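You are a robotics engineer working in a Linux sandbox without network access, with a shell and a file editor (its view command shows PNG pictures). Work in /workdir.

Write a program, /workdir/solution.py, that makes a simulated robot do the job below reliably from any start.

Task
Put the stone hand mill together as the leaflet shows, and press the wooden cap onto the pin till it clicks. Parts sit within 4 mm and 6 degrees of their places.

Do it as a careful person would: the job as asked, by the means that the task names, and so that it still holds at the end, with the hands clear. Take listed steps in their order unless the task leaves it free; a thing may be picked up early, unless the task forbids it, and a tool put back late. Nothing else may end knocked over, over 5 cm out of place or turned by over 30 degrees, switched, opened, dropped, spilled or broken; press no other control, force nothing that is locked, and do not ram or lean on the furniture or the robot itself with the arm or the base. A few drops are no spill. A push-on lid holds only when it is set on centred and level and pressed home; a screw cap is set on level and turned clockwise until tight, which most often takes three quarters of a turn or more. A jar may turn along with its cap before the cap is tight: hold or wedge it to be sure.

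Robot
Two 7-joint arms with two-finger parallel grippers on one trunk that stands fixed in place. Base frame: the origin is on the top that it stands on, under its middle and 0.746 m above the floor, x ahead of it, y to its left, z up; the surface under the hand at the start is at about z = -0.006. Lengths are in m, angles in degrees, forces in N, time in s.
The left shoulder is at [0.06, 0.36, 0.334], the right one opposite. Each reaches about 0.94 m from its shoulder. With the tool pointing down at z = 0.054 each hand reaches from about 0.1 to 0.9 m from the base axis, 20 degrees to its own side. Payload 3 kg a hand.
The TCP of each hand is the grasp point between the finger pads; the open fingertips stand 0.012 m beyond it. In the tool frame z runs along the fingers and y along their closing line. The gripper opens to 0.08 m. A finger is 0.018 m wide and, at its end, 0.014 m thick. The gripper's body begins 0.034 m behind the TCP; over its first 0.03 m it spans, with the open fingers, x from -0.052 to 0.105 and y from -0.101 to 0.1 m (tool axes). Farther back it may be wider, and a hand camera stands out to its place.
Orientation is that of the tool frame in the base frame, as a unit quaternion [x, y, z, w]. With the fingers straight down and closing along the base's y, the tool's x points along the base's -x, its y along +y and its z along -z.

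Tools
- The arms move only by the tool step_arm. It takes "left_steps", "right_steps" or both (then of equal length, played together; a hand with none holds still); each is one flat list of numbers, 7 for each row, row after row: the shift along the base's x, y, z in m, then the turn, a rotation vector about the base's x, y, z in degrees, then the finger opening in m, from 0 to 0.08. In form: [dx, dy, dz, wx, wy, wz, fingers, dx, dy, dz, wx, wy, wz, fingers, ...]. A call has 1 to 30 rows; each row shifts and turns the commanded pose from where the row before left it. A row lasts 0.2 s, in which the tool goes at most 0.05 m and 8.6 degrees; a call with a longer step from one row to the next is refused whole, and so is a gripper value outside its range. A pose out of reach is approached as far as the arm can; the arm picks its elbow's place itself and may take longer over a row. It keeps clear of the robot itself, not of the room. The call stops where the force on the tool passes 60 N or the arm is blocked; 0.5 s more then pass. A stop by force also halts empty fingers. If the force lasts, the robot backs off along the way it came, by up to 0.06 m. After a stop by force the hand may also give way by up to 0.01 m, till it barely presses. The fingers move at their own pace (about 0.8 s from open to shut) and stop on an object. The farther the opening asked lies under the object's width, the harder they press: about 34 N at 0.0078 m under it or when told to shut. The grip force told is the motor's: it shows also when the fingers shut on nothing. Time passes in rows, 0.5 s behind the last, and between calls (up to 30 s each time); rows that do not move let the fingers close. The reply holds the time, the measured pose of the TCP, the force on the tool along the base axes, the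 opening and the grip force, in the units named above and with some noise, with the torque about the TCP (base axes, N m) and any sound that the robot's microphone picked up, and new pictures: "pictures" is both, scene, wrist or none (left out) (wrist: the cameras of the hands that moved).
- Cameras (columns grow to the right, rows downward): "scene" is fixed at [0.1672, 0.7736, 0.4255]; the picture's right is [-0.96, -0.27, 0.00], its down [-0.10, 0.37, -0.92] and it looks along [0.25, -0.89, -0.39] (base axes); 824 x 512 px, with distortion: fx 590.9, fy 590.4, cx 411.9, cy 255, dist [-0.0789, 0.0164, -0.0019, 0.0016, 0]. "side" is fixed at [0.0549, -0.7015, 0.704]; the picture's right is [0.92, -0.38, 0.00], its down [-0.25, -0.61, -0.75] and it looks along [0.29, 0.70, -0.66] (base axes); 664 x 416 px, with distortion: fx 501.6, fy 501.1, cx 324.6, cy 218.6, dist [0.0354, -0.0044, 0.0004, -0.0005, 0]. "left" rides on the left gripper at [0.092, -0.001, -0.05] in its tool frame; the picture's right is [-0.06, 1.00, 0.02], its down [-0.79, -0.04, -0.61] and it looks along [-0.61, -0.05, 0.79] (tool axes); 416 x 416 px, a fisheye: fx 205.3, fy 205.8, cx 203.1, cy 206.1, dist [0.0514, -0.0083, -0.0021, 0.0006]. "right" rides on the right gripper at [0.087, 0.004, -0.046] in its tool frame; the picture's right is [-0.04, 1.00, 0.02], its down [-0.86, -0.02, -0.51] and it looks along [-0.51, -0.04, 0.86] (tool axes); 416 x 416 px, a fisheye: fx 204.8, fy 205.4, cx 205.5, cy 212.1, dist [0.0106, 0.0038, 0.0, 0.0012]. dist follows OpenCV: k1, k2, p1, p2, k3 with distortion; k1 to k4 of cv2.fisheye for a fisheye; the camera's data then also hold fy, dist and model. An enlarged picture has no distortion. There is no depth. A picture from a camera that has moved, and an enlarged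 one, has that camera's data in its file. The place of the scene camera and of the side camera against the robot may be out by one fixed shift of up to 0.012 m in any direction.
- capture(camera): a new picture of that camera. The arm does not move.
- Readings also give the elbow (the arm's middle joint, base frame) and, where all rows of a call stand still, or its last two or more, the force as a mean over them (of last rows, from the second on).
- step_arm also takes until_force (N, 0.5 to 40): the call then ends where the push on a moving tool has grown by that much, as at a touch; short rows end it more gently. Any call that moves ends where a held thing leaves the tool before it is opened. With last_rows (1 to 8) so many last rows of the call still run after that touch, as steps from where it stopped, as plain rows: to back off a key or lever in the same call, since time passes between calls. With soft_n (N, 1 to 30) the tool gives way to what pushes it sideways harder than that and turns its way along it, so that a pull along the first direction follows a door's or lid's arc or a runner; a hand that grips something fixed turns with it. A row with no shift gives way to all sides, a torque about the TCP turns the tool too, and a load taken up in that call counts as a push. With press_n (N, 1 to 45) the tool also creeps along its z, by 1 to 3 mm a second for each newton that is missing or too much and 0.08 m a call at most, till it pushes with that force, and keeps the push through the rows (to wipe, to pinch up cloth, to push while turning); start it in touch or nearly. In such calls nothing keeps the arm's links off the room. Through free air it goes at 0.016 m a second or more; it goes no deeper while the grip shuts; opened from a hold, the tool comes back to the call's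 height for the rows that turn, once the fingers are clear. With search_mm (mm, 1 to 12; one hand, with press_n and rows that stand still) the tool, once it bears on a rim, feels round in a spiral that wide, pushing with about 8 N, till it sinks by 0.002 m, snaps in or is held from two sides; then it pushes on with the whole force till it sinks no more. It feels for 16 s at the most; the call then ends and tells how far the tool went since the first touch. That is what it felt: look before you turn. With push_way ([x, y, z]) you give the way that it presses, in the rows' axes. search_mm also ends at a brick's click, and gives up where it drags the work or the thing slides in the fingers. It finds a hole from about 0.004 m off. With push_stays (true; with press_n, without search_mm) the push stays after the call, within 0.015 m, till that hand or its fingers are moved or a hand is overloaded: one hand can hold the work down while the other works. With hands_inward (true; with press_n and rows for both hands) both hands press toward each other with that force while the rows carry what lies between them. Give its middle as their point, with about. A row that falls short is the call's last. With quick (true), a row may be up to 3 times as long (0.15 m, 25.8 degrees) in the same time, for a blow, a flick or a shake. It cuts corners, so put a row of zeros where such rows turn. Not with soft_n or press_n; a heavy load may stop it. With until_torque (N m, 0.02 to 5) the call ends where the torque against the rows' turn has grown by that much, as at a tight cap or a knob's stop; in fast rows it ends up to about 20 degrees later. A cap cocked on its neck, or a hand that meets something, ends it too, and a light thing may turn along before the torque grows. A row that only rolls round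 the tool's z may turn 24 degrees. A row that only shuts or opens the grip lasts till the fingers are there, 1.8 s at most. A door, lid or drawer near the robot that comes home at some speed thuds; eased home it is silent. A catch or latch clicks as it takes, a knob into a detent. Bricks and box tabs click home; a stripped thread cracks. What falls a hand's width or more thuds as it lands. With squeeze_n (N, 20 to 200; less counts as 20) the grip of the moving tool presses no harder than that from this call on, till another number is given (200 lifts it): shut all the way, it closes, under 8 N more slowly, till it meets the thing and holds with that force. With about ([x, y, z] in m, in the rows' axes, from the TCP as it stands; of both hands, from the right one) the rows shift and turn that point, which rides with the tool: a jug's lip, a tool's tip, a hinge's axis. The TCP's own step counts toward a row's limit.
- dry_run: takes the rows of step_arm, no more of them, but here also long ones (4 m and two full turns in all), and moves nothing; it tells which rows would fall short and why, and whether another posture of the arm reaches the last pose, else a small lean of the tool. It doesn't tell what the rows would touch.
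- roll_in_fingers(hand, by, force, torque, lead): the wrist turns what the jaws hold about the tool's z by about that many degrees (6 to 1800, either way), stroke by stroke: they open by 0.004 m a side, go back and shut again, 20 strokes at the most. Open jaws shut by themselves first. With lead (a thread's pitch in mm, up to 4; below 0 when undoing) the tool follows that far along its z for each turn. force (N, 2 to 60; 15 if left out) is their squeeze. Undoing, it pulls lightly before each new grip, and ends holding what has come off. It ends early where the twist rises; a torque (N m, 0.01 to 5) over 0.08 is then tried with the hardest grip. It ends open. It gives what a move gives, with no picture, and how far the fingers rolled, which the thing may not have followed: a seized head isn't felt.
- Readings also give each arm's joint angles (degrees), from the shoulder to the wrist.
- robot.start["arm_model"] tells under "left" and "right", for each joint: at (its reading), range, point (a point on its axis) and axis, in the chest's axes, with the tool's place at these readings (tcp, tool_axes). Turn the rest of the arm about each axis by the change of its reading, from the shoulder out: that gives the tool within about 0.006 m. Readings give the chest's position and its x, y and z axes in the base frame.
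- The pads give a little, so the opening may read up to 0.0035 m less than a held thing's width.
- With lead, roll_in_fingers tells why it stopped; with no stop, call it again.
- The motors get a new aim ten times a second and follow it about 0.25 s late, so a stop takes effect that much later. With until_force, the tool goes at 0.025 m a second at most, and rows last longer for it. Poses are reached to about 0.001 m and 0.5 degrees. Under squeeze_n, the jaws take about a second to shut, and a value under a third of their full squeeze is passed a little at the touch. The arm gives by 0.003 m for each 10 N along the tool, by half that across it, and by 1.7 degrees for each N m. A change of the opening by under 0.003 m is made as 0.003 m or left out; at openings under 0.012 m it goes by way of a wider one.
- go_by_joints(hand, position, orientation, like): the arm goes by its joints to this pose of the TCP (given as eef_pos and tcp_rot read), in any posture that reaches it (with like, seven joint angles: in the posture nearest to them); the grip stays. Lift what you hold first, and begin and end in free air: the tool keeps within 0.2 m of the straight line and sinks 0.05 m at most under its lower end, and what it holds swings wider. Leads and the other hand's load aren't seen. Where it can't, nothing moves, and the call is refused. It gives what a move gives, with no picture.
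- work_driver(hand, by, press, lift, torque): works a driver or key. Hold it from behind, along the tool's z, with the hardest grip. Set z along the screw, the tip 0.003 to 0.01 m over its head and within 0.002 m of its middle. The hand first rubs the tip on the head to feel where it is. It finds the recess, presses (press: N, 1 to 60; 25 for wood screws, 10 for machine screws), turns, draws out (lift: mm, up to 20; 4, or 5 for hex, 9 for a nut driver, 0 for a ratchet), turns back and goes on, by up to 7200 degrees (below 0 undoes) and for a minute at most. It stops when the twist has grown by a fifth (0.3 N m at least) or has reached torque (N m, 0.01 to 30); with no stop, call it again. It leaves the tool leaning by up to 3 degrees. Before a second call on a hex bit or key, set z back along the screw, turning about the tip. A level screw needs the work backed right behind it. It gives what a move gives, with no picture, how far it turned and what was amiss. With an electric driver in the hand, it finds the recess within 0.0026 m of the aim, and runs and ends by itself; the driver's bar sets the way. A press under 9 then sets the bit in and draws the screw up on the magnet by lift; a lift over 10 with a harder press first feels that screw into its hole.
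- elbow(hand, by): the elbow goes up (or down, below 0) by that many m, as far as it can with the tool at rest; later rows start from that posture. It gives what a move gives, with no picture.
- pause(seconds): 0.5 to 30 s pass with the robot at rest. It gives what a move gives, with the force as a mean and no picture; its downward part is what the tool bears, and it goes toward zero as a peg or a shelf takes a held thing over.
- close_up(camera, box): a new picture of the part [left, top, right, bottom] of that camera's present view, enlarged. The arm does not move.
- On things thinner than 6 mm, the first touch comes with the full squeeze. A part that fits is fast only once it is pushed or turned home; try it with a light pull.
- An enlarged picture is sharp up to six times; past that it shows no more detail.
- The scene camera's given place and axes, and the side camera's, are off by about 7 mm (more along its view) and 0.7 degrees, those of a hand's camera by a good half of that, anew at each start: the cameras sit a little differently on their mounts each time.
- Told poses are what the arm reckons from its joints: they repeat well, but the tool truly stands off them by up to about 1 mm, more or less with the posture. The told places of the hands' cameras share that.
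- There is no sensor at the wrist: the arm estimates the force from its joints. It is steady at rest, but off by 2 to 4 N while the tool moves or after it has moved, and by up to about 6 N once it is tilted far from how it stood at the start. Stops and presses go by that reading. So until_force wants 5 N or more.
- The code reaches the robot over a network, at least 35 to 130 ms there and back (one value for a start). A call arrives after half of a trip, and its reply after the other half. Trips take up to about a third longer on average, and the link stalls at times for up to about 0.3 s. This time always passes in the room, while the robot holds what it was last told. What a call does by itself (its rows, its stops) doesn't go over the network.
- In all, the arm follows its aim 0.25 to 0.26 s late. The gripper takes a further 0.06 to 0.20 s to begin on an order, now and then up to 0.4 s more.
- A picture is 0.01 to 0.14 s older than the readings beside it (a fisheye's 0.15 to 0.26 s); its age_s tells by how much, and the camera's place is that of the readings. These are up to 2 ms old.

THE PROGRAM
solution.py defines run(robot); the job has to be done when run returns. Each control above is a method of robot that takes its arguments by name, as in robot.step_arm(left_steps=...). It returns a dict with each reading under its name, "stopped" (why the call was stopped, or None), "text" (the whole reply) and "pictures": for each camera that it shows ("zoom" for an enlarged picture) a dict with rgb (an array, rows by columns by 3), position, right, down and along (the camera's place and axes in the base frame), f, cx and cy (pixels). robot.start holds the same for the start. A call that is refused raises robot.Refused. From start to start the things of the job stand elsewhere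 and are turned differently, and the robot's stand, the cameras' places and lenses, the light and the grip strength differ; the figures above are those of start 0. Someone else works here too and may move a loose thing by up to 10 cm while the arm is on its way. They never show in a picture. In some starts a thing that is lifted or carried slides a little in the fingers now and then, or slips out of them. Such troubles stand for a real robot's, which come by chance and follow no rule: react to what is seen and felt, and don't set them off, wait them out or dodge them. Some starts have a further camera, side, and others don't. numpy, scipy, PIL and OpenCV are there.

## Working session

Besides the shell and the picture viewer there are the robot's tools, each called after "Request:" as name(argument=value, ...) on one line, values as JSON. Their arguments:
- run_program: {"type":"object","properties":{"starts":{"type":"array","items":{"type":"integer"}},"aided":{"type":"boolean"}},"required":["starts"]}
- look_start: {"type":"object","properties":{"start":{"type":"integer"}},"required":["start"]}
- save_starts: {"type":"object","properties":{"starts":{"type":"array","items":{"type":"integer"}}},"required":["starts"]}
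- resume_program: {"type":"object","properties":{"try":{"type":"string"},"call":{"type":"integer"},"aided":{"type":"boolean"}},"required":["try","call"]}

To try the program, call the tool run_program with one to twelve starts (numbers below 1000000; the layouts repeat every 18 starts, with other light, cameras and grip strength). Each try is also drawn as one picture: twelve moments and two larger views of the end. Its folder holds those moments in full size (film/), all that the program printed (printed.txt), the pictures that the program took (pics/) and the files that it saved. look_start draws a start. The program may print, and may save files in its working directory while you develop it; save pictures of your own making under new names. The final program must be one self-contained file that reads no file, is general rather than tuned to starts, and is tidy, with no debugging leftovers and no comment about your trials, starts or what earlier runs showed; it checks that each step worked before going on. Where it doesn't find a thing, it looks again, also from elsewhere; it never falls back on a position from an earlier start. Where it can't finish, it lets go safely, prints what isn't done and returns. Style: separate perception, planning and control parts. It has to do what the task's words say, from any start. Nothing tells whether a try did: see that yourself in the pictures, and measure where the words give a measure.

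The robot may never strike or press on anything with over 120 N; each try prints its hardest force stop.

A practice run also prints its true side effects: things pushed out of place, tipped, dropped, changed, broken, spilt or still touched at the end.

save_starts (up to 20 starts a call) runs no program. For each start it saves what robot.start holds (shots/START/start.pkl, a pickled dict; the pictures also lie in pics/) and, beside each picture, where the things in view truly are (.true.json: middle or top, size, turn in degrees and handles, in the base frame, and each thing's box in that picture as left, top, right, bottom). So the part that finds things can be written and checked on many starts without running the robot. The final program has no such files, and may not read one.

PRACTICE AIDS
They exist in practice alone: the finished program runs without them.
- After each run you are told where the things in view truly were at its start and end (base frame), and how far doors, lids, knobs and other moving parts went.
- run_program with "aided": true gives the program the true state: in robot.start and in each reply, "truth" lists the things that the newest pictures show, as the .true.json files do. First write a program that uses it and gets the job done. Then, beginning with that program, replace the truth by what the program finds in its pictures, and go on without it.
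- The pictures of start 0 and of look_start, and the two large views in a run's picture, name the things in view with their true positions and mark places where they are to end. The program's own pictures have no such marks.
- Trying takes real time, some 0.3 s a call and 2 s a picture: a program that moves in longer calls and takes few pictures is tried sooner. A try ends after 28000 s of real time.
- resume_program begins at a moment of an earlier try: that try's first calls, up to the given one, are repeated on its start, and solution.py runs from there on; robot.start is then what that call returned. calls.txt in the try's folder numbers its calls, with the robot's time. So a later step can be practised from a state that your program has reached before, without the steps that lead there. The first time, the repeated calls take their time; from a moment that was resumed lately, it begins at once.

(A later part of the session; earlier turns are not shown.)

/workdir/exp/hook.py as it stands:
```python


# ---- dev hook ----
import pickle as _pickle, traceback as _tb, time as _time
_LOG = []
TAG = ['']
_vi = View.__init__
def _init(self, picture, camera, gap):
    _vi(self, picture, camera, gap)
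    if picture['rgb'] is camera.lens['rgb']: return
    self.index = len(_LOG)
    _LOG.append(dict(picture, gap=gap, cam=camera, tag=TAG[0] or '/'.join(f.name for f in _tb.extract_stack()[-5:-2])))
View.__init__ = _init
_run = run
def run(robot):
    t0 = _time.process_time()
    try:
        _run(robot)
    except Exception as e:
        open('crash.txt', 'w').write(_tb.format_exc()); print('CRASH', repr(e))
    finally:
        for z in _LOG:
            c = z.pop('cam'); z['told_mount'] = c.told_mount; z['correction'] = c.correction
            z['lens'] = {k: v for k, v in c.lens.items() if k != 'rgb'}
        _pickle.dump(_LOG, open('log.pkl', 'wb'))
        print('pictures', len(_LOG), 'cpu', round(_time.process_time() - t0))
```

```bash
cd /workdir && ls && wc -l src/*.py && cat build.sh && cat exp/dropper.py && cat tmp/drops.py; cat exp/trace.py
```

```text
build.sh
ed.py
exp
mont.py
pics
runs
shots
solution.py
src
start0
tmp
tools_truth.py
  424 src/a_geometry.py
  324 src/b_perception.py
  104 src/c_finding.py
  592 src/d_planning.py
  352 src/e_control.py
  277 src/f_task.py
 2073 total
#!/bin/bash
# build.sh            -> final solution.py
# build.sh dev [x.py] -> with logging hook (and an experiment's run())
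cd /workdir
python3 - "$@" <<'PY'
import sys,glob
parts=[open(f).read().strip('\n') for f in sorted(glob.glob('src/*.py'))]
s='\n\n\n'.join(parts)+'\n'
if len(sys.argv)>1:
    for f in sys.argv[2:]: s+=open(f).read()
    s+=open('exp/hook.py').read()
open('solution.py','w').write(s)
compile(s,'solution.py','exec')
print(s.count('\n'),'lines')
PY


# ---- dev: let parts fall near the mill ----
_go = Fitter.go; _DONE = set()
def _dropgo(self, arm, goal, sink):
    k = arm.load and arm.load.kind
    if k in DROPS and k not in _DONE and any(f.name == 'insert' for f in _tb.extract_stack()):
        _DONE.add(k); rng = np.random.default_rng(int(abs(goal[0, 3]) * 1e7))
        for _ in range(20):
            off = apply(turn(rng.uniform(0, 360) * Z), X) * rng.uniform(*DROPS[k])
            low = apply(goal, arm.carried())[:, 2].min()
            if self.crew.travel(arm, shift(off + (self.scene.free_height - low) * Z) @ goal): break
        _say('DROP', k, off * 1e3); print('DROP', k, round(length(off) * 1e3))
        arm.load = None; arm.set_fingers(0.08); raise Trouble('dropped')
    _go(self, arm, goal, sink)
Fitter.go = _dropgo
_ds = Job.do_step; _LAST = []
def _step(self, kind):
    try: _ds(self, kind)
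    except Trouble as t:
        _LAST.append(str(t))
        if len(_LAST) >= 2 and _LAST[-1] == _LAST[-2] and ('no way' in str(t) or 'not to be' in str(t)):
            _pickle.dump(({k: (t.pose, t.scale) for k, t in self.scene.things.items()}, self.scene.table, self.scene.scale, self.scene.midline), open('scene.pkl', 'wb'))
            raise RuntimeError('gave up')
        raise
Job.do_step = _step
DROPS = dict.fromkeys(['pin', 'bridge', 'cap', 'handle'], (0, 0.12))


# ---- dev trace ----
import re as _re, time as _time
np.set_printoptions(suppress=True, linewidth=200, precision=1)
_T = open('trace.txt', 'w')
_CLK = [0, 0]
def _say(*a): print(f'[{_CLK[0]:.0f}s c{_CLK[1]} p{len(_LOG) - 1}]', *a, file=_T, flush=True)
def _d(t):
    if isinstance(t, Thing): return f"{t.kind}({t.middle * 1e3} y{heading(t.pose[:3, 0]):.0f} t{t.tilt:.1f} q{t.score:.2f})"
    if isinstance(t, Plan): return f"Plan({t.side} cost {t.cost:.1f} grip {t.grip.cost:.1f} lean {angle_between(axis(t.grip.tool), -Z):.0f}>{angle_between(axis(t.end), -Z):.0f} {'final' if t.final else 'stage'} -> {_d(t.goal)})"
    if isinstance(t, Arm): return t.side
    if isinstance(t, list) and t and isinstance(t[0], Thing): return ' '.join(_d(x) for x in t)
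    if isinstance(t, (str, bool, np.bool_, float, type(None))): return str(t)
    return '.'
def _wrap(owner, name, before=False):
    f = owner[name] if isinstance(owner, dict) else getattr(owner, name)
    def g(*a, **k):
        if before: _say('>', name, *[x for x in map(_d, a) if x != '.'])
        t0 = _time.process_time(); r = f(*a, **k)
        if not before and not any(fr.name == 'identify' for fr in _tb.extract_stack()):
            _say(' ', name, _d(r), f'{_time.process_time() - t0:.1f}s')
            for x in a:
                for v in (x if isinstance(x, list) else [x]):
                    if isinstance(v, View) and isinstance(r, Thing): _LOG[v.index].setdefault('fits', []).append((r.kind, r.pose, r.scale, r.score))
        return r
    if isinstance(owner, dict): owner[name] = g
    else: setattr(owner, name, g)
for _n in ('identify', 'refine', 'candidates', 'measure_base', 'find_board', 'find_held', 'track'):
    if _n in globals(): _wrap(globals(), _n)
for _c in (Scout, Fitter):
    for _n in list(vars(_c)):
        if _n in ('workable', 'choose'): _wrap(_c, _n)
        elif not _n.startswith('_') and _n not in ('aim', 'go', 'way_in', 'close_views', 'confirm', 'check_load', 'inspect'): _wrap(_c, _n, True)
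_order = Arm.order
def _p(self, control, goal, **o):
    start = origin(self.command).copy(); t0 = self.reply['clock']
    try: _order(self, control, goal, **o)
    except self.robot.Refused as e: _say('!! refused', e); raise
    finally:
        r = self.reply; _CLK[0] = r['clock']; like = o.get('like')
        o = {k: v for k, v in o.items() if k in ('until_force', 'press_n', 'search_mm')}
        extra = ' '.join(l for l in r['text'].split('\n') if not l.startswith(('left', 'right', 'chest', 'clock', 'truth', 'stops so')))
        asked = (start if goal is None else origin(goal)) - start; err = origin(self.pose) - start - asked
        q = self.posture * self.limb.signs; sw = np.degrees(np.arcsin((turn(q[0] * Z) @ turn(q[1] * Y) @ turn(q[2] * Z))[2, 1]))
        if like: o = f'J {r["clock"] - t0:.1f}s dq {np.abs(self.posture - like).max():.0f} {np.round(self.posture).astype(int)}'
        _say('   ', self.side[0], o or '', 'ask', asked * 1e3, 'err', err * 1e3, 'z', round(self.pose[2, 3] * 1e3, 1), 'F', np.array(r[self.side + '_wrist_force']), 'gap', round(self.gap * 1e3, 1), f'SWIVEL {sw:.0f}' if abs(sw) > 18 else '', extra.replace('the force on the tool changed by as much as was asked', 'force').split('; the commanded')[0][:230])
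Arm.order = _p
_look = Arm.look
def _l(self, *a):
    v = _look(self, *a); _LOG[v.index]['arm_pose'] = self.pose; return v
Arm.look = _l
_ci = Crew.__init__
class _Counting:
    def __init__(s, r): s._r = r; s.q = {}
    def __getattr__(s, n):
        x = getattr(s._r, n)
        if n in ('start', 'Refused'): return x
        def g(**k):
            _CLK[1] += 1; r = x(**k)
            if n == 'dry_run' and 'fall short' in r['text']: _say('    dry:', r['text'][:5], r['text'].split('(', 1)[1][:110].replace('\n', ' '), s.q.get(r['text'].split()[0]))
            for sd in ('left', 'right'):
                if sd + '_joint angles' in r: s.q[sd] = np.round(r[sd + '_joint angles']).astype(int).tolist()
            return r
        return g
Crew.__init__ = lambda self, robot: _ci(self, _Counting(robot))
Trouble.__init__ = lambda self, m: (_say('!!', m), Exception.__init__(self, m))[1]
```

```bash
cd /workdir && cat src/f_task.py
```

```text
class Fitter:
    """Picks the parts up and puts them in their places."""

    def __init__(self, crew):
        self.crew, self.scene = crew, crew.scene

    def go(self, arm, goal, sink):
        if not self.crew.travel(arm, goal, sink):
            arm.limb.barred.append(goal)
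            raise Trouble(f"the {arm.side} arm cannot get to its work")

    def choose(self, thing):
        """The best move for the part to which, and through which, its arm finds a way."""
        for _ in range(12):
            plan = next_move(self.scene, self.crew.limbs, thing)
            if plan is None:
                break
            arm, fingers = self.crew.arms[plan.side], finger_points(round(plan.grip.opening, 3))
            there = crossing(self.scene, arm.limb, arm.posture, plan.grip.tool, fingers)
            loaded = np.concatenate([fingers, to_local(plan.grip.tool, plan.grip.held.surface())])
            if there and crossing(self.scene, arm.limb, there[-1], plan.end, loaded):
                return plan
            arm.limb.barred.append(plan.end if there else plan.grip.tool)
        raise Trouble(f"there is no way to take hold of the {thing.kind}")

    def confirm(self, arm, thing, tolerance):
        """Check from where the hand is that the part still lies in its place."""
        view = arm.look(thing.surface(), 0.012)
        seen = track(thing, view, self.scene.others(thing.kind))
        if seen.score < 0.4 or length(seen.middle - thing.middle) > tolerance:
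            raise Trouble(f"the {thing.kind} is no longer where it was")
        return seen

    def grasp(self, arm, thing, grip):
        hold, settling = inverse(thing.pose) @ grip.tool, inverse(thing.pose) @ grip.held.pose
        tips = apply(grip.tool, finger_points(round(grip.opening, 3)))[:, 2].min()
        height = thing.surface()[:, 2].max() + 0.012 - tips
        arm.set_fingers(grip.opening)
        self.go(arm, shift(height * Z) @ grip.tool, height)
        thing = self.confirm(arm, thing, 6 * MM)
        arm.glide(shift(height * Z) @ thing.pose @ hold)
        if not arm.creep([thing.pose @ hold]) and not arm.is_at(thing.pose @ hold, 1.5 * MM):
            raise Trouble(f"the fingers met something beside the {thing.kind}")
        thing = self.confirm(arm, thing, 3 * MM)
        arm.set_fingers(0)
        if not 0.6 < arm.gap / grip.width < 1.5:
            arm.set_fingers(grip.opening)
            raise Trouble(f"the fingers did not close on the {thing.kind}")
        arm.load, arm.load_gap = thing.at(inverse(arm.pose) @ thing.pose @ settling), arm.gap

    def lift(self, arm):
        """Lift the gripped part a little and look at it; one that hangs badly goes straight down again."""
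        start, load = arm.command, arm.load
        arm.rise(0.008, TOUCH_SPEED)
        arm.rise(0.022)
        del self.scene.things[load.kind]
        if not self.sees_load(arm) or length(arm.load.middle - load.middle) > 0.012 or arm.gap < 0.8 * arm.load_gap:
            self.lower(arm, start)
            raise Trouble(f"the {load.kind} did not sit well in the fingers")

    def sees_load(self, arm):
        """See how the part sits in the fingers. Tells whether it could be made out."""
        view = arm.look(apply(arm.pose, arm.load.surface()), 0.008)
        held = find_held(arm.load.moved(arm.pose), view, self.scene.others())
        if held.score > FAINT:
            arm.load = held.moved(inverse(arm.pose))
        return held.score > FAINT

    def release(self, arm):
        """Open the fingers a little and draw them up clear of the part."""
        thing, arm.load = arm.load.moved(arm.pose), None
        self.scene.add(thing)
        if thing.kind == "stone":
            arm.opening = arm.gap + 3.5 * MM
            arm.play([shift(MM * away_from(thing, arm.pose)) @ arm.command] * 4)
        else:
            arm.set_fingers(arm.gap + 10 * MM)
        tips = apply(arm.pose, finger_points(round(arm.gap, 3)))[:, 2].min()
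        arm.rise(0.012, 2 * TOUCH_SPEED)
        arm.rise(max(thing.surface()[:, 2].max() - tips, 0.02))

    def lower(self, arm, tool):
        """Let the held part down, till it touches or the hand is at the pose, and let it go."""
        arm.creep([tool], 20 if arm.load.kind == "stone" else 6)
        self.release(arm)

    def set_down(self, arm, goal):
        """Put the held part down on the table."""
        self.go(arm, shift(HOVER * Z) @ goal.pose @ inverse(arm.load.pose), HOVER)
        if self.sees_load(arm):
            arm.glide(shift(0.012 * Z) @ goal.pose @ inverse(arm.load.pose))
        self.lower(arm, goal.pose @ inverse(arm.load.pose))

    def put_away(self, arm):
        """Get rid of the held part: on a free spot of the table, or else on whatever lies below it."""
        held = arm.load.moved(arm.pose)
        goals = resting_poses([held], free_spots(self.scene, {arm.side: arm.limb}, held))
        tools = [goal.pose @ inverse(arm.load.pose) for goal in goals]
        costs = [posture_cost(arm.limb, tool) + crowding_cost(self.scene, arm.limb, tool, arm.gap + 0.01, goal)
                 for goal, tool in zip(goals, tools)]
        for i in np.argsort(costs)[:10]:
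            if costs[i] < np.inf and self.crew.travel(arm, shift(HOVER * Z) @ tools[i], HOVER):
                self.set_down(arm, goals[i])
                return
        self.lower(arm, shift((self.scene.table - apply(arm.pose, arm.carried())[:, 2].min()) * Z) @ arm.command)

    def sight(self, arm, kind):
        """Measure, past the held part, the things that are to take it."""
        scene = self.scene
        held = arm.load.moved(arm.pose)
        for name in TAKERS[kind]:
            thing = scene.things[name]
            if name == "pin":
                view = arm.look(thing.on_axis(PIN_SHOULDER)[None], 0.022)
            else:
                view = arm.look(thing.surface(), 0.004)
            seen = track(thing, view, [held, *scene.others(name)])
            if seen.score < 0.4:
                raise Trouble(f"the {name} is not where it was")
            scene.add(seen)

    def way_in(self, arm, goal):
        """The tool poses that lead the held part from just above its first touch to its place."""
        stroke, short = STROKES[goal.kind].way, STROKES[goal.kind].short
        tool = goal.pose @ inverse(arm.load.pose)
        up = goal.mm * Z
        if goal.kind == "stone":
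            aside = 10.5 * MM * away_from(goal, tool)
            offsets = [aside + (stroke + 3) * up, aside + short * up]
        elif goal.kind in ("bridge", "cap"):
            to_tip = (self.scene.things["pin"].on_axis(PIN_LENGTH) - goal.middle) * (X + Y)
            offsets = [to_tip + (stroke + 3) * up, to_tip + (stroke - 7) * up]
            offsets += [(SLOT_DEPTH + 3) * up, short * up] if goal.kind == "bridge" else []
        else:
            offsets = [(stroke + 3) * up, short * up]
        return [shift(offset) @ tool for offset in offsets]

    def insert(self, arm, goal):
        """Lead the held part into its place and let it go; where it catches, look again and feel for the way."""
        kind, stroke = goal.kind, STROKES[goal.kind]
        variant = inverse(self.scene.seat(kind)) @ goal.pose
        for _ in range(4):
            pose = lookout(self.scene, arm.limb, self.way_in(arm, goal)[0], arm.load, arm.gap)
            self.go(arm, pose, 0.015 + stroke.way * MM)
            self.sight(arm, kind)
            if not self.sees_load(arm):
                raise Trouble(f"the {kind} cannot be made out in the fingers")
            goal = goal.at(self.scene.seat(kind) @ variant)
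            entry, *way = self.way_in(arm, goal)
            arm.glide(entry)
            arm.creep(way, stroke.force)
            if kind != "stone" and arm.pose[2, 3] - way[-1][2, 3] > stroke.allowance * MM:
                arm.stay(3, press_n=8, search_mm=4, push_way=[0, 0, -1])
                arm.creep([shift(min(way[-1][2, 3] - arm.pose[2, 3], 0) * Z) @ arm.command], 6)
            if arm.pose[2, 3] - way[-1][2, 3] < stroke.allowance * MM:
                self.release(arm)
                return
            arm.rise(entry[2, 3] - arm.pose[2, 3] + 5 * MM)
        raise Trouble(f"the {kind} does not go into its place")

    def centre_stone(self, arm, goal):
        """The stone was set on off centre, to leave room for the finger beside the pin: ease it down over the boss."""
        tool = goal.pose @ inverse(arm.load.pose)
        aside, outward = (arm.load.moved(arm.pose).middle - goal.middle) * (X + Y), MM * away_from(goal, tool)
        above = (BOSS_HEIGHT - BED_HEIGHT + 2) * goal.mm * Z
        arm.creep([shift(offset) @ tool for offset in (aside + above, 4 * outward + above, 0.8 * outward)], 25)
        self.release(arm)

    def advance(self, kind):
        """Take the part to the mill, or else to a place on the table where it lies more handily. Tells which it was."""
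        thing = self.scene.things[kind]
        plan = self.choose(thing)
        arm, seated = self.crew.arms[plan.side], plan.goal.moved(shift(-STROKES[kind].short * thing.mm * Z))
        self.grasp(arm, thing, plan.grip)
        if kind == "stone" and self.scene.is_round_pin(thing):
            self.centre_stone(arm, seated)
        elif plan.final:
            self.lift(arm)
            self.insert(arm, seated)
        else:
            self.lift(arm)
            self.set_down(arm, plan.goal)
        return plan.final

    def press_cap(self):
        """Press the cap home with shut fingers, harder and harder till it clicks."""
        cap = self.scene.things["cap"]
        top = cap.on_axis(cap.shape.height)
        for arm, twist in itertools.product(self.crew.nearest_first(top), (0, 50, -50)):
            tool = shift(top + FINGERTIP * Z) @ turn((arm.limb.bearing(top) + twist) * Z) @ FINGERS_DOWN
            arm.set_fingers(0)
            if self.crew.travel(arm, shift(8 * MM * Z) @ tool, 0.02):
                break
        else:
            raise Trouble("no hand can get above the cap")
        if arm.creep([shift(-0.012 * Z) @ tool]):
            raise Trouble("the fingers did not meet the cap")
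        for force in (18, 32, 45):
            arm.stay(6, press_n=force)
            if self.crew.heard_click():
                break
        else:
            arm.follow([shift(-3 * MM * Z) @ arm.command], TOUCH_SPEED / 4, until_force=7)
        arm.rise(0.03)


class Job:
    """Takes the leaflet's steps in their order and sees that each has worked before the next."""

    MOST_ROUNDS, MOST_TROUBLES = 45, 12

    def __init__(self, robot):
        self.crew = Crew(robot)
        self.scene, self.scout, self.fitter = self.crew.scene, Scout(self.crew), Fitter(self.crew)
        self.setbacks = Trouble, robot.Refused
        self.stock_taken = self.cap_pressed = self.in_doubt = False

    def open_steps(self):
        return [kind for kind in SEATS if not self.scene.is_seated(kind) or (kind == "cap" and not self.cap_pressed)]

    def free_hands(self):
        for arm in self.crew.arms.values():
            if arm.load:
                self.fitter.put_away(arm)

    def do_step(self, kind):
        if not self.stock_taken:
            self.crew.raise_hands()
            self.scout.take_stock()
            self.stock_taken, self.in_doubt = True, False
        if self.in_doubt or kind not in self.scene.things:
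            self.free_hands()
            self.crew.raise_hands()
            self.scout.locate(kind)
            self.scout.review()
            self.in_doubt = False
        elif kind == "cap" and self.scene.is_capped():
            self.fitter.press_cap()
            self.cap_pressed = True
            self.scout.review()
        elif self.fitter.advance(kind):
            self.scout.review()
        else:
            self.scout.locate(kind)

    def assemble(self):
        troubles = 0
        for _ in range(self.MOST_ROUNDS):
            if not self.open_steps() or troubles == self.MOST_TROUBLES:
                return
            try:
                self.do_step(self.open_steps()[0])
            except self.setbacks as trouble:
                print(f"Trouble: {trouble}.")
                self.in_doubt = True
                troubles += 1

    def withdraw(self):
        try:
            self.free_hands()
            for arm in self.crew.arms.values():
                self.crew.park(arm)
        except self.setbacks as trouble:
            print(f"Trouble: {trouble}.")

    def report(self):
        for kind in self.open_steps():
            print(f"Not done: the {kind} is not home.")
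        if not self.open_steps():
            print("The mill is assembled" + ("." if self.crew.heard_click() else ", but the cap was not heard to click."))


def run(robot):
    job = Job(robot)
    job.assemble()
    job.withdraw()
    job.report()
```

```bash
cd /workdir && cat src/d_planning.py
```

```text
# ======================================================================================
# Planning
# ======================================================================================

UPPER_ARM, FOREARM, ELBOW_OFFSET, WRIST_LENGTH, WRIST_OFFSET = 0.316, 0.384, 0.0825, 0.207, 0.088
COLUMN_RADIUS, SHOULDER_RADIUS, SELF_MARGIN = 0.078, 0.065, 0.024
TRAVEL_HEIGHT = 0.125
WAY_DOWN = (0.14, 0.07, 0)
WORK_HALF_WIDTH = 0.57

# The parts in the leaflet's order, each with the part that carries it and its place on that part.
SEATS = {
    "pin": ("base", (0, 0, BORE_FLOOR)),
    "stone": ("base", (0, 0, BED_HEIGHT)),
    "bridge": ("stone", (0, 0, STONE_HEIGHT - SLOT_DEPTH)),
    "cap": ("base", (0, 0, BORE_FLOOR + PIN_SHOULDER)),
    "handle": ("stone", (0, HANDLE_OFFSET, STONE_HEIGHT - HANDLE_HOLE_DEPTH)),
}
MOST_SKEW = {"pin": 6, "stone": 1.5, "bridge": 4, "cap": 10, "handle": 5}
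TAKERS = {"pin": ["base"], "stone": ["base"], "bridge": ["stone", "pin"], "cap": ["pin"], "handle": ["stone"]}


@dataclass(frozen=True)
class Stroke:
    """How a part goes in (mm): its way from the first touch, how short of home it is let go,
    how much shorter it may stop, and the push (N) that ends the stroke."""
    way: float
    short: float
    allowance: float
    force: float = 8


STROKES = {"pin": Stroke(24, 0.5, 12), "stone": Stroke(47.6, 6, 3, force=18), "bridge": Stroke(27.6, 3.5, 3),
           "cap": Stroke(9, 0, 5), "handle": Stroke(HANDLE_HOLE_DEPTH, 0.5, 10)}


def signed_angle(a, b, about):
    return np.degrees(np.arctan2(dot(np.cross(a, b), about), dot(a, b)))


def barrier(value, easy, limit):
    """A cost that grows from zero at easy to four at the limit, and is infinite beyond it."""
    part = np.maximum((value - easy) / (limit - easy), 0)
    return np.where(part <= 1, 4 * part ** 2, np.inf)


def corner(a, b, opposite):
    """A triangle's angle (rad) between its sides a and b."""
    return np.arccos(np.clip((a * a + b * b - opposite ** 2) / (2 * a * b), -1, 1))


def away_from(thing, tool):
    """The level direction from a thing's middle to the hand."""
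    return unit((origin(tool) - thing.middle) * (X + Y))


def is_among(pose, poses):
    """Whether the pose is much like one of the others."""
    return any(length((origin(pose) - origin(other)) / [1, 1, 4]) < 0.03 and length(turn_between(pose, other)) < 10
               for other in poses)


def mast_clearance(points):
    """The distance to the mast, which stands on a wide foot between the arms and leans back."""
    radius = np.interp(points[:, 2], (0.1, 0.15), (0.08, 0.02 + SELF_MARGIN))
    return (length(points[:, :2] + np.outer(points[:, 2], (0.15, 0))) - radius).min()


class Limb:
    """How an arm moves and what room its hand takes up. A posture is a row of seven joint angles.

    barred lists the poses that the arm has failed to get to."""

    def __init__(self, shoulder, model, camera):
        self.shoulder, self.camera = shoulder, camera
        self.signs = np.where(np.arange(7) % 2, 1, np.sign(model["axis"][0][2]))
        low, high = model["range"][6]
        self.rolls = self.signs[6] * np.arange(low + 12, high - 12, 4)
        self.hand, self.wrist = hand_points(), wrist_points() * [1, self.signs[0], 1]
        self.camera_body = camera_points(origin(camera.told_mount))
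        self.barred = []

    def bearing(self, point):
        return heading(point - self.shoulder)

    def tool(self, posture):
        links = [self.shoulder, 0 * Z, 0 * Z, (ELBOW_OFFSET, 0, UPPER_ARM), (-ELBOW_OFFSET, 0, FOREARM), 0 * Z,
                 (-WRIST_OFFSET, 0, WRIST_LENGTH)]
        pose = np.eye(4)
        for link, angle, joint in zip(links, posture * self.signs, (Z, Y, Z, Y, Z, Y, Z)):
            pose = pose @ shift(link) @ turn(angle * joint)
        return pose

    def postures(self, tool, heights):
        """Rough postures and their strain, for the pose raised by each height and for each roll of the hand."""
        roll = np.radians(self.rolls)[:, None]
        hinge = np.sin(roll) * tool[:3, 0] + np.cos(roll) * tool[:3, 1]
        wrist = (origin(tool) - self.shoulder - WRIST_LENGTH * axis(tool) + np.array(heights)[:, None, None] * Z
                 + WRIST_OFFSET * (np.cos(roll) * tool[:3, 0] - np.sin(roll) * tool[:3, 1]))
        reach, ahead = length(wrist)[..., None], unit(wrist)
        upper, fore = np.hypot(UPPER_ARM, ELBOW_OFFSET), np.hypot(FOREARM, ELBOW_OFFSET)
        rise = corner(upper, reach, fore) + np.arctan(ELBOW_OFFSET / UPPER_ARM)
        fall = corner(fore, reach, upper) + np.arctan(ELBOW_OFFSET / FOREARM)

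        # The elbow has to swing round the line to the wrist till the forearm stands square to the hinge.
        normal = np.cross(ahead, hinge)
        aside = dot(ahead, hinge) / np.tan(fall) / np.maximum(length(normal)[..., None], 1e-6)
        normal, aside = unit(normal), np.clip(aside, -1, 1)
        elbow = aside * np.cross(normal, ahead) + np.sqrt(1 - aside ** 2) * normal * np.sign(normal[..., 2:])
        elbow_axis, forearm = np.cross(elbow, ahead), np.cos(fall) * ahead - np.sin(fall) * elbow

        out = length(wrist[..., :2])[..., None]
        bend = np.degrees(rise + fall)
        twist, flex = signed_angle(elbow_axis, hinge, forearm), signed_angle(forearm, axis(tool), hinge)
        bearing, stoop = np.degrees([np.arctan2(wrist[..., 1:2], wrist[..., :1]), np.arctan2(out, wrist[..., 2:]) - rise])
        strain = (barrier(np.abs(elbow_axis[..., 2:]), 0, 0.3) + barrier(np.abs(aside), 0.8, 0.99)
                  + barrier(bend, 163, 172) + barrier(bend, 125, 45) + barrier(out, 0.23, 0.198)
                  + barrier(np.abs(twist), 0, 152) + barrier(flex, -8, -26) + (roll / 2.5) ** 2)
        angles = np.broadcast_arrays(bearing, stoop, 0, bend, twist, flex, self.rolls[:, None])
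        return np.concatenate(angles, -1) * self.signs, strain[..., 0]

    def stances(self, tool, heights):
        """The rough postures in which the pose, raised by each height in turn, is easiest to reach, and their strain."""
        postures, strain = self.postures(tool, heights)
        best = strain.max(0).argmin()
        return postures[:, best], np.inf if is_among(tool, self.barred) else strain[:, best].max()

    def stance(self, tool, heights=(0,)):
        """The same for the last height alone."""
        postures, strain = self.stances(tool, heights)
        return postures[-1], strain

    def settle(self, tool, near, same_roll):
        """The posture that reaches the pose exactly and lies nearest to the given one."""
        def errors(posture):
            pose = self.tool(posture)
            return [*(origin(pose) - origin(tool)) / MM, *turn_between(tool, pose) * 4,
                    *(posture - near) * [0.01, 0.01, 0.01, 0.01, 0.01, 0.01, 0.01 + 0.1 * same_roll]]
        return least_squares(errors, near, method="lm", xtol=1e-4).x

    def body(self, posture):
        """Points on the hand (less its fingers), its camera and the wrist, in the tool frame."""
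        flex, roll = (posture * self.signs)[5:]
        wrist = turn(-roll * Z) @ shift([WRIST_OFFSET, 0, -WRIST_LENGTH]) @ turn(-flex * Y)
        return np.concatenate([self.hand, self.camera_body, apply(wrist, self.wrist)])

    def aim(self, target, distance, twist, pitch, line):
        """The tool pose whose camera has the target at this distance along a line of sight of its own."""
        pose = turn(self.bearing(target) * Z) @ turn(pitch * Y) @ turn(twist * Z) @ FINGERS_DOWN
        return shift(target - apply(pose @ self.camera.mount, unit(line) * distance)) @ pose


class Scene:
    """What is known of the table and the things on it.

    dead_ends lists poses of parts from which no hand could take them further."""

    def __init__(self, shoulders, midline):
        self.columns = np.array(shoulders)[:, :2]
        self.things, self.dead_ends = {}, []
        self.table, self.scale, self.midline = 0.0, 1.0, midline

    @property
    def free_height(self):
        """The height above which only things that are already known can be met."""
        return self.table + (TRAVEL_HEIGHT if "leaflet" in self.things else SHAPES["leaflet"].height * MM + 0.03)

    @property
    def far_edge(self):
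        """The leaflet stands at the back of the table; a wall may follow right behind it."""
        leaflet = self.things.get("leaflet")
        return leaflet.pose[0, 3] + leaflet.shape.high[0] * MM if leaflet else 0.7

    def add(self, *things):
        self.things.update((thing.kind, thing) for thing in things)

    def others(self, *kinds):
        return [thing for kind, thing in self.things.items() if kind not in kinds]

    def column_clearance(self, points):
        return length(points[:, None, :2] - self.columns).min() - COLUMN_RADIUS

    def clearance(self, points, *ignored, enough=0.03):
        """The least distance from the points to the table, its edges, the robot's columns and the things."""
        least = min(enough, points[:, 2].min() - self.table, self.far_edge - points[:, 0].max(),
                    WORK_HALF_WIDTH - np.abs(points[:, 1] - self.midline).max(),
                    self.column_clearance(points), mast_clearance(points))
        for thing in self.others(*ignored):
            near = points[length(points - thing.middle) < thing.extent + least]
            least = thing.distance(near).min(initial=least)
        return least

    def spots(self, levels=(0,)):
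        """A grid over the work area, at these heights above the table (nominal millimetres)."""
        grid = lattice(np.arange(CELL, self.far_edge - CELL, CELL),
                       self.midline + span_of(WORK_HALF_WIDTH - CELL / 2, CELL),
                       self.table + np.array(levels) * self.scale * MM)
        return grid[length(grid[:, None, :2] - self.columns).min(1) > COLUMN_RADIUS]

    def resting_spots(self):
        """Where a loose part may rest: on the table, on a board, or on the mill."""
        base = self.things["base"]
        high = self.spots((BORE_FLOOR, BED_HEIGHT, BED_HEIGHT + STONE_HEIGHT))
        return np.concatenate([self.spots((0, BOARD_SIZE[2])), high[length((high - base.middle)[:, :2]) < 0.11]])

    def is_over_bed(self, thing):
        return length((thing.middle - self.things["base"].middle)[:2]) < STONE_RADIUS * self.scale * MM

    def is_round_pin(self, stone):
        return length(origin(stone.pose) - origin(self.seat("stone"))) < EYE_RADIUS * stone.mm

    def seat(self, kind):
        """The pose that a part has in the finished mill."""
        carrier, place = SEATS[kind]
        return self.things[carrier].pose @ shift(np.array(place) * self.scale * MM)

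    def is_seated(self, kind):
        if kind not in self.things or SEATS[kind][0] not in self.things:
            return False
        thing = self.things[kind]
        goal = thing.at(self.seat(kind))
        skew = thing.tilt
        if kind == "bridge":
            skew = min(angle_between(sign * thing.pose[:3, 0], goal.pose[:3, 0]) for sign in (1, -1))
        return length((thing.middle - goal.middle) / [4, 4, 3]) < MM and skew < MOST_SKEW[kind]

    def is_capped(self):
        """Whether the cap sits on the pin's tip, pressed home or not."""
        cap = self.things.get("cap")
        if cap is None:
            return False
        offset = origin(cap.pose) - origin(self.seat("cap"))
        return length(offset[:2]) < 4 * MM and abs(offset[2]) < 12 * MM and cap.tilt < 15

    def seated_poses(self, thing):
        if thing.kind == "bridge":
            turns = [0 * Z, 180 * Z, 180 * X, 180 * Y]
        elif thing.kind == "stone" and self.is_round_pin(thing):
            turns = [(heading(thing.pose[:3, 0]) - heading(self.seat("stone")[:3, 0])) * Z]
        else:
            turns = [angle * Z for angle in range(0, 360, 15)]
        seated = thing.at(self.seat(thing.kind))
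        return [seated.moved(turn_about(seated.middle, seated.pose[:3, :3] @ degrees)) for degrees in turns]


def arm_clearance(scene, limb, tool, posture, *ignored):
    """The room round the hand, its camera and the wrist, less the margin that the robot keeps from itself."""
    body = apply(tool, limb.body(posture))
    other_shoulder = limb.shoulder * [1, -1, 1] + np.outer([-1, 0, 1], SHOULDER_RADIUS * Y)
    return min(scene.clearance(body, *ignored), scene.column_clearance(apply(tool, limb.hand)) - SELF_MARGIN,
               length(body[:, None] - other_shoulder).min() - SHOULDER_RADIUS - SELF_MARGIN / 2)


def joint_line(postures, step):
    """Postures on the way through the given ones, between which no big joint turns by more than the step."""
    for start, end in zip(postures, postures[1:]):
        count = int(np.abs((end - start) / [1, 1, 1, 1, 2, 2, 2]).max() / step) + 1
        yield from np.linspace(start, end, count + 1)[1:]


def crossing(scene, limb, posture, goal, carried, sink=0.0):
    """Postures that lead over the things, from straight above the hand to straight above the goal.

    carried are the points of the fingers and their load, in the tool frame; sink tells how much
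    lower than the goal the hand is to go later. Gives None if there is no such way."""
    def room(posture):
        tool = limb.tool(posture)
        return min(arm_clearance(scene, limb, tool, posture), scene.clearance(apply(tool, carried)),
                   apply(tool, points)[:, 2].min() - scene.free_height + 0.022)

    def ways(first, last):
        yield [first, last]
        halfway = limb.tool((first + last) / 2)
        inward = (origin(start) + origin(goal)) / 2 - origin(halfway) - 0.04 * X
        via = limb.settle(shift(inward * (X + Y)) @ halfway, (first + last) / 2, False)
        if limb.stance(limb.tool(via))[1] < np.inf:
            yield [first, via, last]

    start, points = limb.tool(posture), np.concatenate([limb.hand, limb.camera_body, carried])
    for floor in scene.free_height + np.arange(0, 0.25, 0.025):
        up, down = (max(floor - apply(pose, points)[:, 2].min(), 0) for pose in (start, goal))
        (_, at_goal, above), strain = limb.stances(goal, (-sink, 0, down))
        if strain == np.inf or arm_clearance(scene, limb, goal, at_goal) < 0:
            break
        first = limb.settle(shift(up * Z) @ start, posture, False)
        last = limb.settle(shift(down * Z) @ goal, above, True)
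        needed = min(room(first) - 2 * MM, room(last) - 2 * MM, 0.012)
        for way in ways(first, last):
            if all(room(between) > needed for between in joint_line(way, 3)):
                return way
    return None


def viewpoints(scene, limb, target, distance, twist, pitch, rise):
    """Poses above the things to look at the target from; those most like the wish come first.

    rise tells how far above the picture's middle the target is to appear."""
    changes = lattice((1, 1.2, 1.45, 1.75), range(-40, 41, 8), (0, 0.35, -0.35, 0.7, -0.7))
    for factor, change, aside in sorted(changes, key=lambda change: np.abs(change) @ (30, 1, 50)):
        pose = limb.aim(target, factor * distance, twist, np.clip(pitch + change, -35, 48), Z + aside * X - rise * Y)
        posture, strain = limb.stance(pose)
        lowest = apply(pose, np.concatenate([limb.body(posture), finger_points(WIDE_OPEN)]))[:, 2].min()
        if strain < 3 and lowest > scene.free_height and arm_clearance(scene, limb, pose, posture) > 0.02:
            yield pose


def lookout(scene, limb, entry, load, gap):
    """A pose above the entry and to one side of it, from which the load hides little of what is to take it."""
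    def merit(pose):
        view, held = limb.camera.preview(pose, gap), load.moved(pose)
        posture, strain = limb.stance(pose)
        if strain == np.inf or arm_clearance(scene, limb, pose, posture) < 5 * MM:
            return -np.inf
        shares = [view.shows(landmarks(scene.things[name], load.kind), [held, *scene.others(name)]).mean()
                  for name in TAKERS[load.kind]]
        return min(shares) - length(origin(pose) - origin(entry)) / 0.1

    offsets = [apply(turn(angle * Z), distance * X) for distance in (0.012, 0.025, 0.04) for angle in range(0, 360, 45)]
    return max((shift(offset + 0.012 * Z) @ entry for offset in [0 * Z, *offsets]), key=merit)


def landmarks(taker, kind):
    """Points on a thing that have to be in view when a part of this kind is fitted to it."""
    centre, radius = {"base": (BOSS_HEIGHT * Z, 12), "pin": ((PIN_LENGTH - 6) * Z, 5),
                      "stone": (STONE_HEIGHT * Z, 30)}[taker.kind]
    if kind == "handle":
        centre, radius = centre + HANDLE_OFFSET * Y, HANDLE_HOLE_RADIUS
    elif kind == "stone":
        centre, radius = BED_HEIGHT * Z, STONE_RADIUS
    return apply(taker.pose, ring(centre, radius) * taker.mm)


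@dataclass(frozen=True, eq=False)
class Grip:
    """A tool pose in which the fingers close on a part, and the part as it lies once they have closed."""
    tool: np.ndarray
    held: Thing
    width: float
    opening: float
    cost: float


@dataclass(frozen=True, eq=False)
class Plan:
    side: str
    grip: Grip
    goal: Thing
    cost: float
    final: bool = False

    @property
    def end(self):
        return self.goal.pose @ inverse(self.grip.held.pose) @ self.grip.tool


# How much wider than a part the fingers stand as they come down round it: as a rule, and in a tight spot.
PLAY, TIGHT_PLAY = 12 * MM, 5 * MM

# Where a round part may be pinched: the height and the diameter there (mm), and what that costs.
WAISTS = {"pin": [(46, 10, 0), (52, 10, 0.5), (38, 10, 2), (20, 14, 3), (8, 14, 4), (58, 10, 5), (1, 14, 7)],
          "cap": [(9, 26, 0), (12, 26, 0.5)],
          "handle": [(70, 27, 0), (62, 27, 0.5), (48, 25, 2), (80, 26, 3), (34, 24, 4.5), (12, 16, 7)]}

# Where on a pad the part may bear (along the tool's x and z, in mm), and what that costs.
PAD_CONTACTS = [(0, 1, 0), (0, 6, 0.3), (0, 8, 0.6), (4, 8, 1.2), (-4, 8, 1.2), (6, 9, 3), (-6, 9, 3)]


def closing_on(line, up=Z):
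    """The most nearly upright tool orientation that closes along the line."""
    pose = np.eye(4)
    across = unit(np.cross(up, line))
    pose[:3, :3] = np.column_stack([across, line, np.cross(across, line)])
    return pose


def stone_grips(scene, stone):
    """One finger goes into the eye and one against the rim, clear of the slots.

    The fingers bear the stone only if they reach far down its wall; beside the pin there is room for their tips alone."""
    wall, top = (STONE_RADIUS - EYE_RADIUS) * stone.mm + 2 * MM, stone.on_axis(STONE_HEIGHT)
    depth, opening, to_pin = min(STONE_HEIGHT * stone.mm - 4 * MM, 26 * MM), wall + PLAY, 0 * Z
    if scene.is_round_pin(stone):
        depth, opening = np.interp(stone.scale, (0.93, 1.05), (8.5, 10)) * MM, wall + 4 * MM
        to_pin = origin(scene.seat("stone")) - origin(stone.pose)
    for side, slant, sign in itertools.product((90, 270), range(-30, 31, 10), (1, -1)):
        out = (stone.pose @ turn((side + slant) * Z))[:3, 0]
        place = top + out * (STONE_RADIUS * stone.mm - wall / 2) + axis(stone.pose) * (FINGERTIP - depth)
        if to_pin @ out < MM:
            yield Grip(shift(place) @ closing_on(sign * out, axis(stone.pose)), stone, wall, opening, (slant / 25) ** 2)


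def skewed(thing, point, line, width, obstacles):
    """Ways to close on a long part askew: the pads turn it till it lies flat against them.

    Gives the part as it then lies, the closing line, the opening needed, and the cost."""
    for skew in (0, 22, -22, 44, -44) if np.ptp(thing.surface()[:, 2]) < 0.055 else (0,):
        angle, motion = np.radians(abs(skew)), turn_about(point, skew * Z)
        if skew == 0 or thing.moved(motion).overlap(obstacles) == 0:
            opening = width / np.cos(angle) + PAD_WIDTH * np.tan(angle) + PLAY
            yield thing.moved(motion), motion[:3, :3] @ line, opening, abs(skew) / 5


def bar_pinches(bar, obstacles):
    long_way, wide_way, up = bar.pose[:3, :3].T
    faces = [face for face in (wide_way, up) if abs(face[2]) < 0.72]
    for face, offset in itertools.product(faces, (0, 12, -12, 29, -29)):
        point, across = bar.middle + offset * bar.mm * long_way, unit(face - face[2] * Z)
        width = (abs(across @ wide_way) * BRIDGE_SIZE[1] + abs(across @ up) * BRIDGE_SIZE[2]) * bar.mm
        righted = bar.moved(turn_about(point, swing(face, across)))
        for held, line, opening, cost in skewed(righted, point, across, width, obstacles):
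            for back, sign in itertools.product(np.outer((3, -3, 6, -6), np.cross(line, held.pose[:3, 0])), (1, -1)):
                if back[2] > -1:
                    yield Grip(shift(point + back * MM) @ closing_on(sign * line), held, BRIDGE_SIZE[1] * bar.mm,
                               opening, cost + (offset / 20) ** 2 + 1.5 * (length(back) - 3))


def round_pinches(thing, obstacles):
    lying = 10 < thing.tilt < 170
    for height, diameter, cost in WAISTS[thing.kind]:
        point, width = thing.on_axis(height), diameter * thing.mm
        if lying:
            closings = skewed(thing, point, unit(np.cross(axis(thing.pose), Z)), width, obstacles)
        else:
            closings = [(thing, thing.pose[:3, :3] @ turn(angle * Z)[:3, 0], width + PLAY, 0) for angle in range(0, 180, 15)]
        for (held, line, opening, extra), sign in itertools.product(closings, (1, -1)):
            yield Grip(shift(point) @ closing_on(sign * line), held, width, opening, cost + extra)
    span = thing.shape.height * thing.mm
    if abs(thing.tilt - 90) < 12:
        for sign in (1, -1):
            end_to_end = shift(thing.middle) @ closing_on(sign * unit(axis(thing.pose) * (X + Y)))
            yield Grip(end_to_end, thing, span, span + PLAY, 5)


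def grips(scene, thing):
    if thing.kind == "stone":
        return list(stone_grips(scene, thing))
    pinches = list((bar_pinches if thing.kind == "bridge" else round_pinches)(thing, scene.others(thing.kind)))
    pinches += [replace(pinch, opening=pinch.opening - PLAY + TIGHT_PLAY, cost=pinch.cost + 4) for pinch in pinches]
    return [replace(pinch, tool=pinch.tool @ turn(pitch * Y) @ shift(-np.array([x, 0, z]) * MM), cost=pinch.cost + cost)
            for pinch in pinches if pinch.opening <= WIDE_OPEN for pitch in range(-55, 56, 11)
            for x, z, cost in PAD_CONTACTS if x == 0 or abs(pitch) > 20]


def lean_cost(tool):
    lean = angle_between(axis(tool), -Z)
    return (lean / 22) ** 2 if lean < 62 else np.inf


def posture_cost(limb, tool):
    """How awkward it is for the arm to come down to a pose; infinite where it cannot."""
    return lean_cost(tool) + limb.stance(tool, WAY_DOWN)[1]


def crowding_cost(scene, limb, tool, opening, thing):
    """How close the hand comes to anything on its way down to a pose where it holds the thing."""
    heights = 0, 0.015, 0.04, 0.07, TRAVEL_HEIGHT
    way = [shift(height * Z) @ tool for height in heights]
    fingers = np.concatenate([apply(pose, finger_points(round(opening, 3))) for pose in way[:-1]])
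    ignored = ("stone", "pin") if thing.kind == "stone" else (thing.kind,)
    cost = barrier(scene.clearance(fingers, *ignored, enough=6 * MM), 6 * MM, 1 * MM) / 3
    if cost == np.inf or thing.distance(apply(tool, limb.hand)).min() < 3 * MM:
        return np.inf
    least = np.inf
    for pose, posture in zip(way, limb.stances(tool, heights)[0]):
        least = min(least, arm_clearance(scene, limb, pose, posture, thing.kind))
        if least < 5 * MM:
            return np.inf
    return cost + barrier(least, 0.015, 5 * MM) / 2


def best_plan(scene, limbs, thing, goals, most_lean, most_cost):
    """The best way to take the thing to one of the goals in one grip; None if there is none.

    Cheap estimates are refined only while they lead the queue."""
    def refinements(side, grip):
        hold = inverse(grip.held.pose) @ grip.tool
        ends = goal_poses @ hold
        upright = np.flatnonzero(-ends[:, 2, 2] > np.cos(np.radians(most_lean)))
        least = lean_cost(ends[ends[:, 2, 2].argmin()]) if len(upright) else np.inf
        yield grip.cost + lean_cost(grip.tool) + least, None
        cost = grip.cost + posture_cost(limbs[side], grip.tool)
        yield cost + least, None
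        cost += crowding_cost(scene, limbs[side], grip.tool, grip.opening, thing)
        yield cost + least, None
        alike = side, *hold[:3, :3].round(2).flat, *(origin(hold) / 0.03).round()
        if alike not in rankings:
            rankings[alike] = sorted((posture_cost(limbs[side], ends[i]), i) for i in upright)
        best = Plan(side, grip, thing, np.inf)
        for estimate, i in rankings[alike][:24]:
            if cost + estimate + 1 >= best.cost:
                break
            yield cost + estimate, None
            total = cost + posture_cost(limbs[side], ends[i]) + crowding_cost(scene, limbs[side], ends[i], grip.opening, goals[i])
            best = min(best, Plan(side, grip, goals[i], total), key=lambda plan: plan.cost)
        yield best.cost, best

    goal_poses, rankings = np.reshape([goal.pose for goal in goals], (-1, 4, 4)), {}
    queue = [(grip.cost, i, None, refinements(side, grip))
             for i, (side, grip) in enumerate(itertools.product(limbs, grips(scene, thing)))]
    heapq.heapify(queue)
    while queue and queue[0][0] < most_cost:
        _, i, plan, steps = queue[0]
        if plan:
            return plan
        cost, plan = next(steps)
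        heapq.heapreplace(queue, (cost, i, plan, steps))
    return None


def free_spots(scene, limbs, thing):
    """Places on the table or on the plain board that have room round them and are easy to reach."""
    footprint = np.concatenate([ring(0 * Z, part * (thing.extent + 0.01)) for part in (0.1, 0.5, 1)])
    grid = lattice(np.arange(0.19, scene.far_edge - 0.1, 0.025), scene.midline + span_of(0.46, 0.025), [scene.table])
    board = scene.things.get("board")
    if board:
        on_board = board.distance(grid[:, None] + footprint + 5 * MM * Z).max(1) < 0
        grid[on_board, 2] += board.shape.height * board.mm
    spots = np.array([spot for spot in grid if scene.clearance(spot + footprint + 6 * MM * Z, thing.kind) > 4 * MM])
    headroom = np.min([other.distance(spots + 0.08 * Z) for other in scene.others(thing.kind)], 0)
    to_edges = np.minimum(scene.far_edge - spots[:, 0], WORK_HALF_WIDTH - np.abs(spots[:, 1] - scene.midline))
    chosen, crowding = [], np.maximum(0.12 - headroom, 0) / 0.02 + np.maximum(0.28 - to_edges, 0) / 0.04
    for limb in 4 * list(limbs.values()):
        cost = crowding + ((length((spots - limb.shoulder)[:, :2]) - 0.33) / 0.08) ** 2
        chosen.append(spots[cost.argmin()])
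        crowding = crowding + 100 * (length(spots - chosen[-1]) < 0.07)
    return chosen


def levelled(thing):
    """The part in the nearest attitude in which it can rest on a level top."""
    ways = [*thing.pose[:3, :3].T] if thing.kind == "bridge" else [axis(thing.pose)]
    if thing.kind != "bridge" and 45 < thing.tilt < 135:
        ways = [unit(Z - axis(thing.pose)[2] * axis(thing.pose))]
    up = max(ways, key=lambda way: abs(way[2]))
    return thing.moved(turn_about(thing.middle, swing(up * np.sign(up[2]), Z)))


def resting_poses(attitudes, spots):
    return [attitude.moved(turn(yaw * Z)).set_down(spot)
            for attitude in attitudes for spot in spots for yaw in range(0, 360, 20)]


def handier_attitudes(thing):
    """The attitudes that are a quarter turn at most away, and closer to the one that the part has in the mill."""
    def turned(direction, to):
        return thing.moved(turn_about(thing.middle, swing(direction, to)))

    long_way, _, up = thing.pose[:3, :3].T
    if thing.kind == "bridge":
        # The hand is too wide to roll the bridge over near the table, so it goes by way of standing on end.
        way = long_way if abs(up[2]) < 0.7 and abs(long_way[2]) < 0.7 else up
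        return [turned(sign * way, Z) for sign in (1, -1) if sign * way[2] > -0.5]
    if thing.tilt > 120:
        return [turned(up, X)]
    return [turned(up, Z)]


def is_handy(scene, limbs, thing):
    """Whether a hand can lean in from the side from which the part gets its next quarter turn.

    The hand's camera is underneath at one end of that turn, and has room there only beside a tall part."""
    camera_side = 1 if np.ptp(thing.surface()[:, 2]) > 0.055 else -1
    for attitude, limb in itertools.product(handier_attitudes(thing), limbs.values()):
        rotation = turn_between(thing.pose, attitude.pose)
        if length(rotation) < 45:
            return True
        tool = shift(thing.middle + 0.025 * Z) @ turn(-rotation / 2) @ closing_on(camera_side * unit(rotation))
        posture, strain = limb.stance(tool, WAY_DOWN)
        if (strain + limb.stance(tool @ turn(180 * Z), WAY_DOWN)[1] < 7
                and arm_clearance(scene, limb, tool, posture, thing.kind) > 0.012):
            return True
    return False


def next_move(scene, limbs, thing):
    """The plan that takes a part into its seat, or else to a place from which it can be taken further."""
    lifted = shift(STROKES[thing.kind].short * thing.mm * Z)
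    seats = [goal.moved(lifted) for goal in scene.seated_poses(thing)]
    direct = best_plan(scene, limbs, thing, seats, 47, 10 if thing.kind == "bridge" else 18)
    if direct:
        return replace(direct, final=True)
    if thing.kind == "stone" and scene.is_round_pin(thing):
        return None
    spots = free_spots(scene, limbs, thing)
    for attitudes, most_cost in ((handier_attitudes(thing), 21), ([levelled(thing)], 32)):
        goals = [goal for goal in resting_poses(attitudes, spots)
                 if not is_among(goal.pose, scene.dead_ends) and is_handy(scene, limbs, goal)]
        plan = best_plan(scene, limbs, thing, goals, 62, most_cost)
        if plan:
            return plan
        scene.dead_ends.append(thing.pose)
    return None
```

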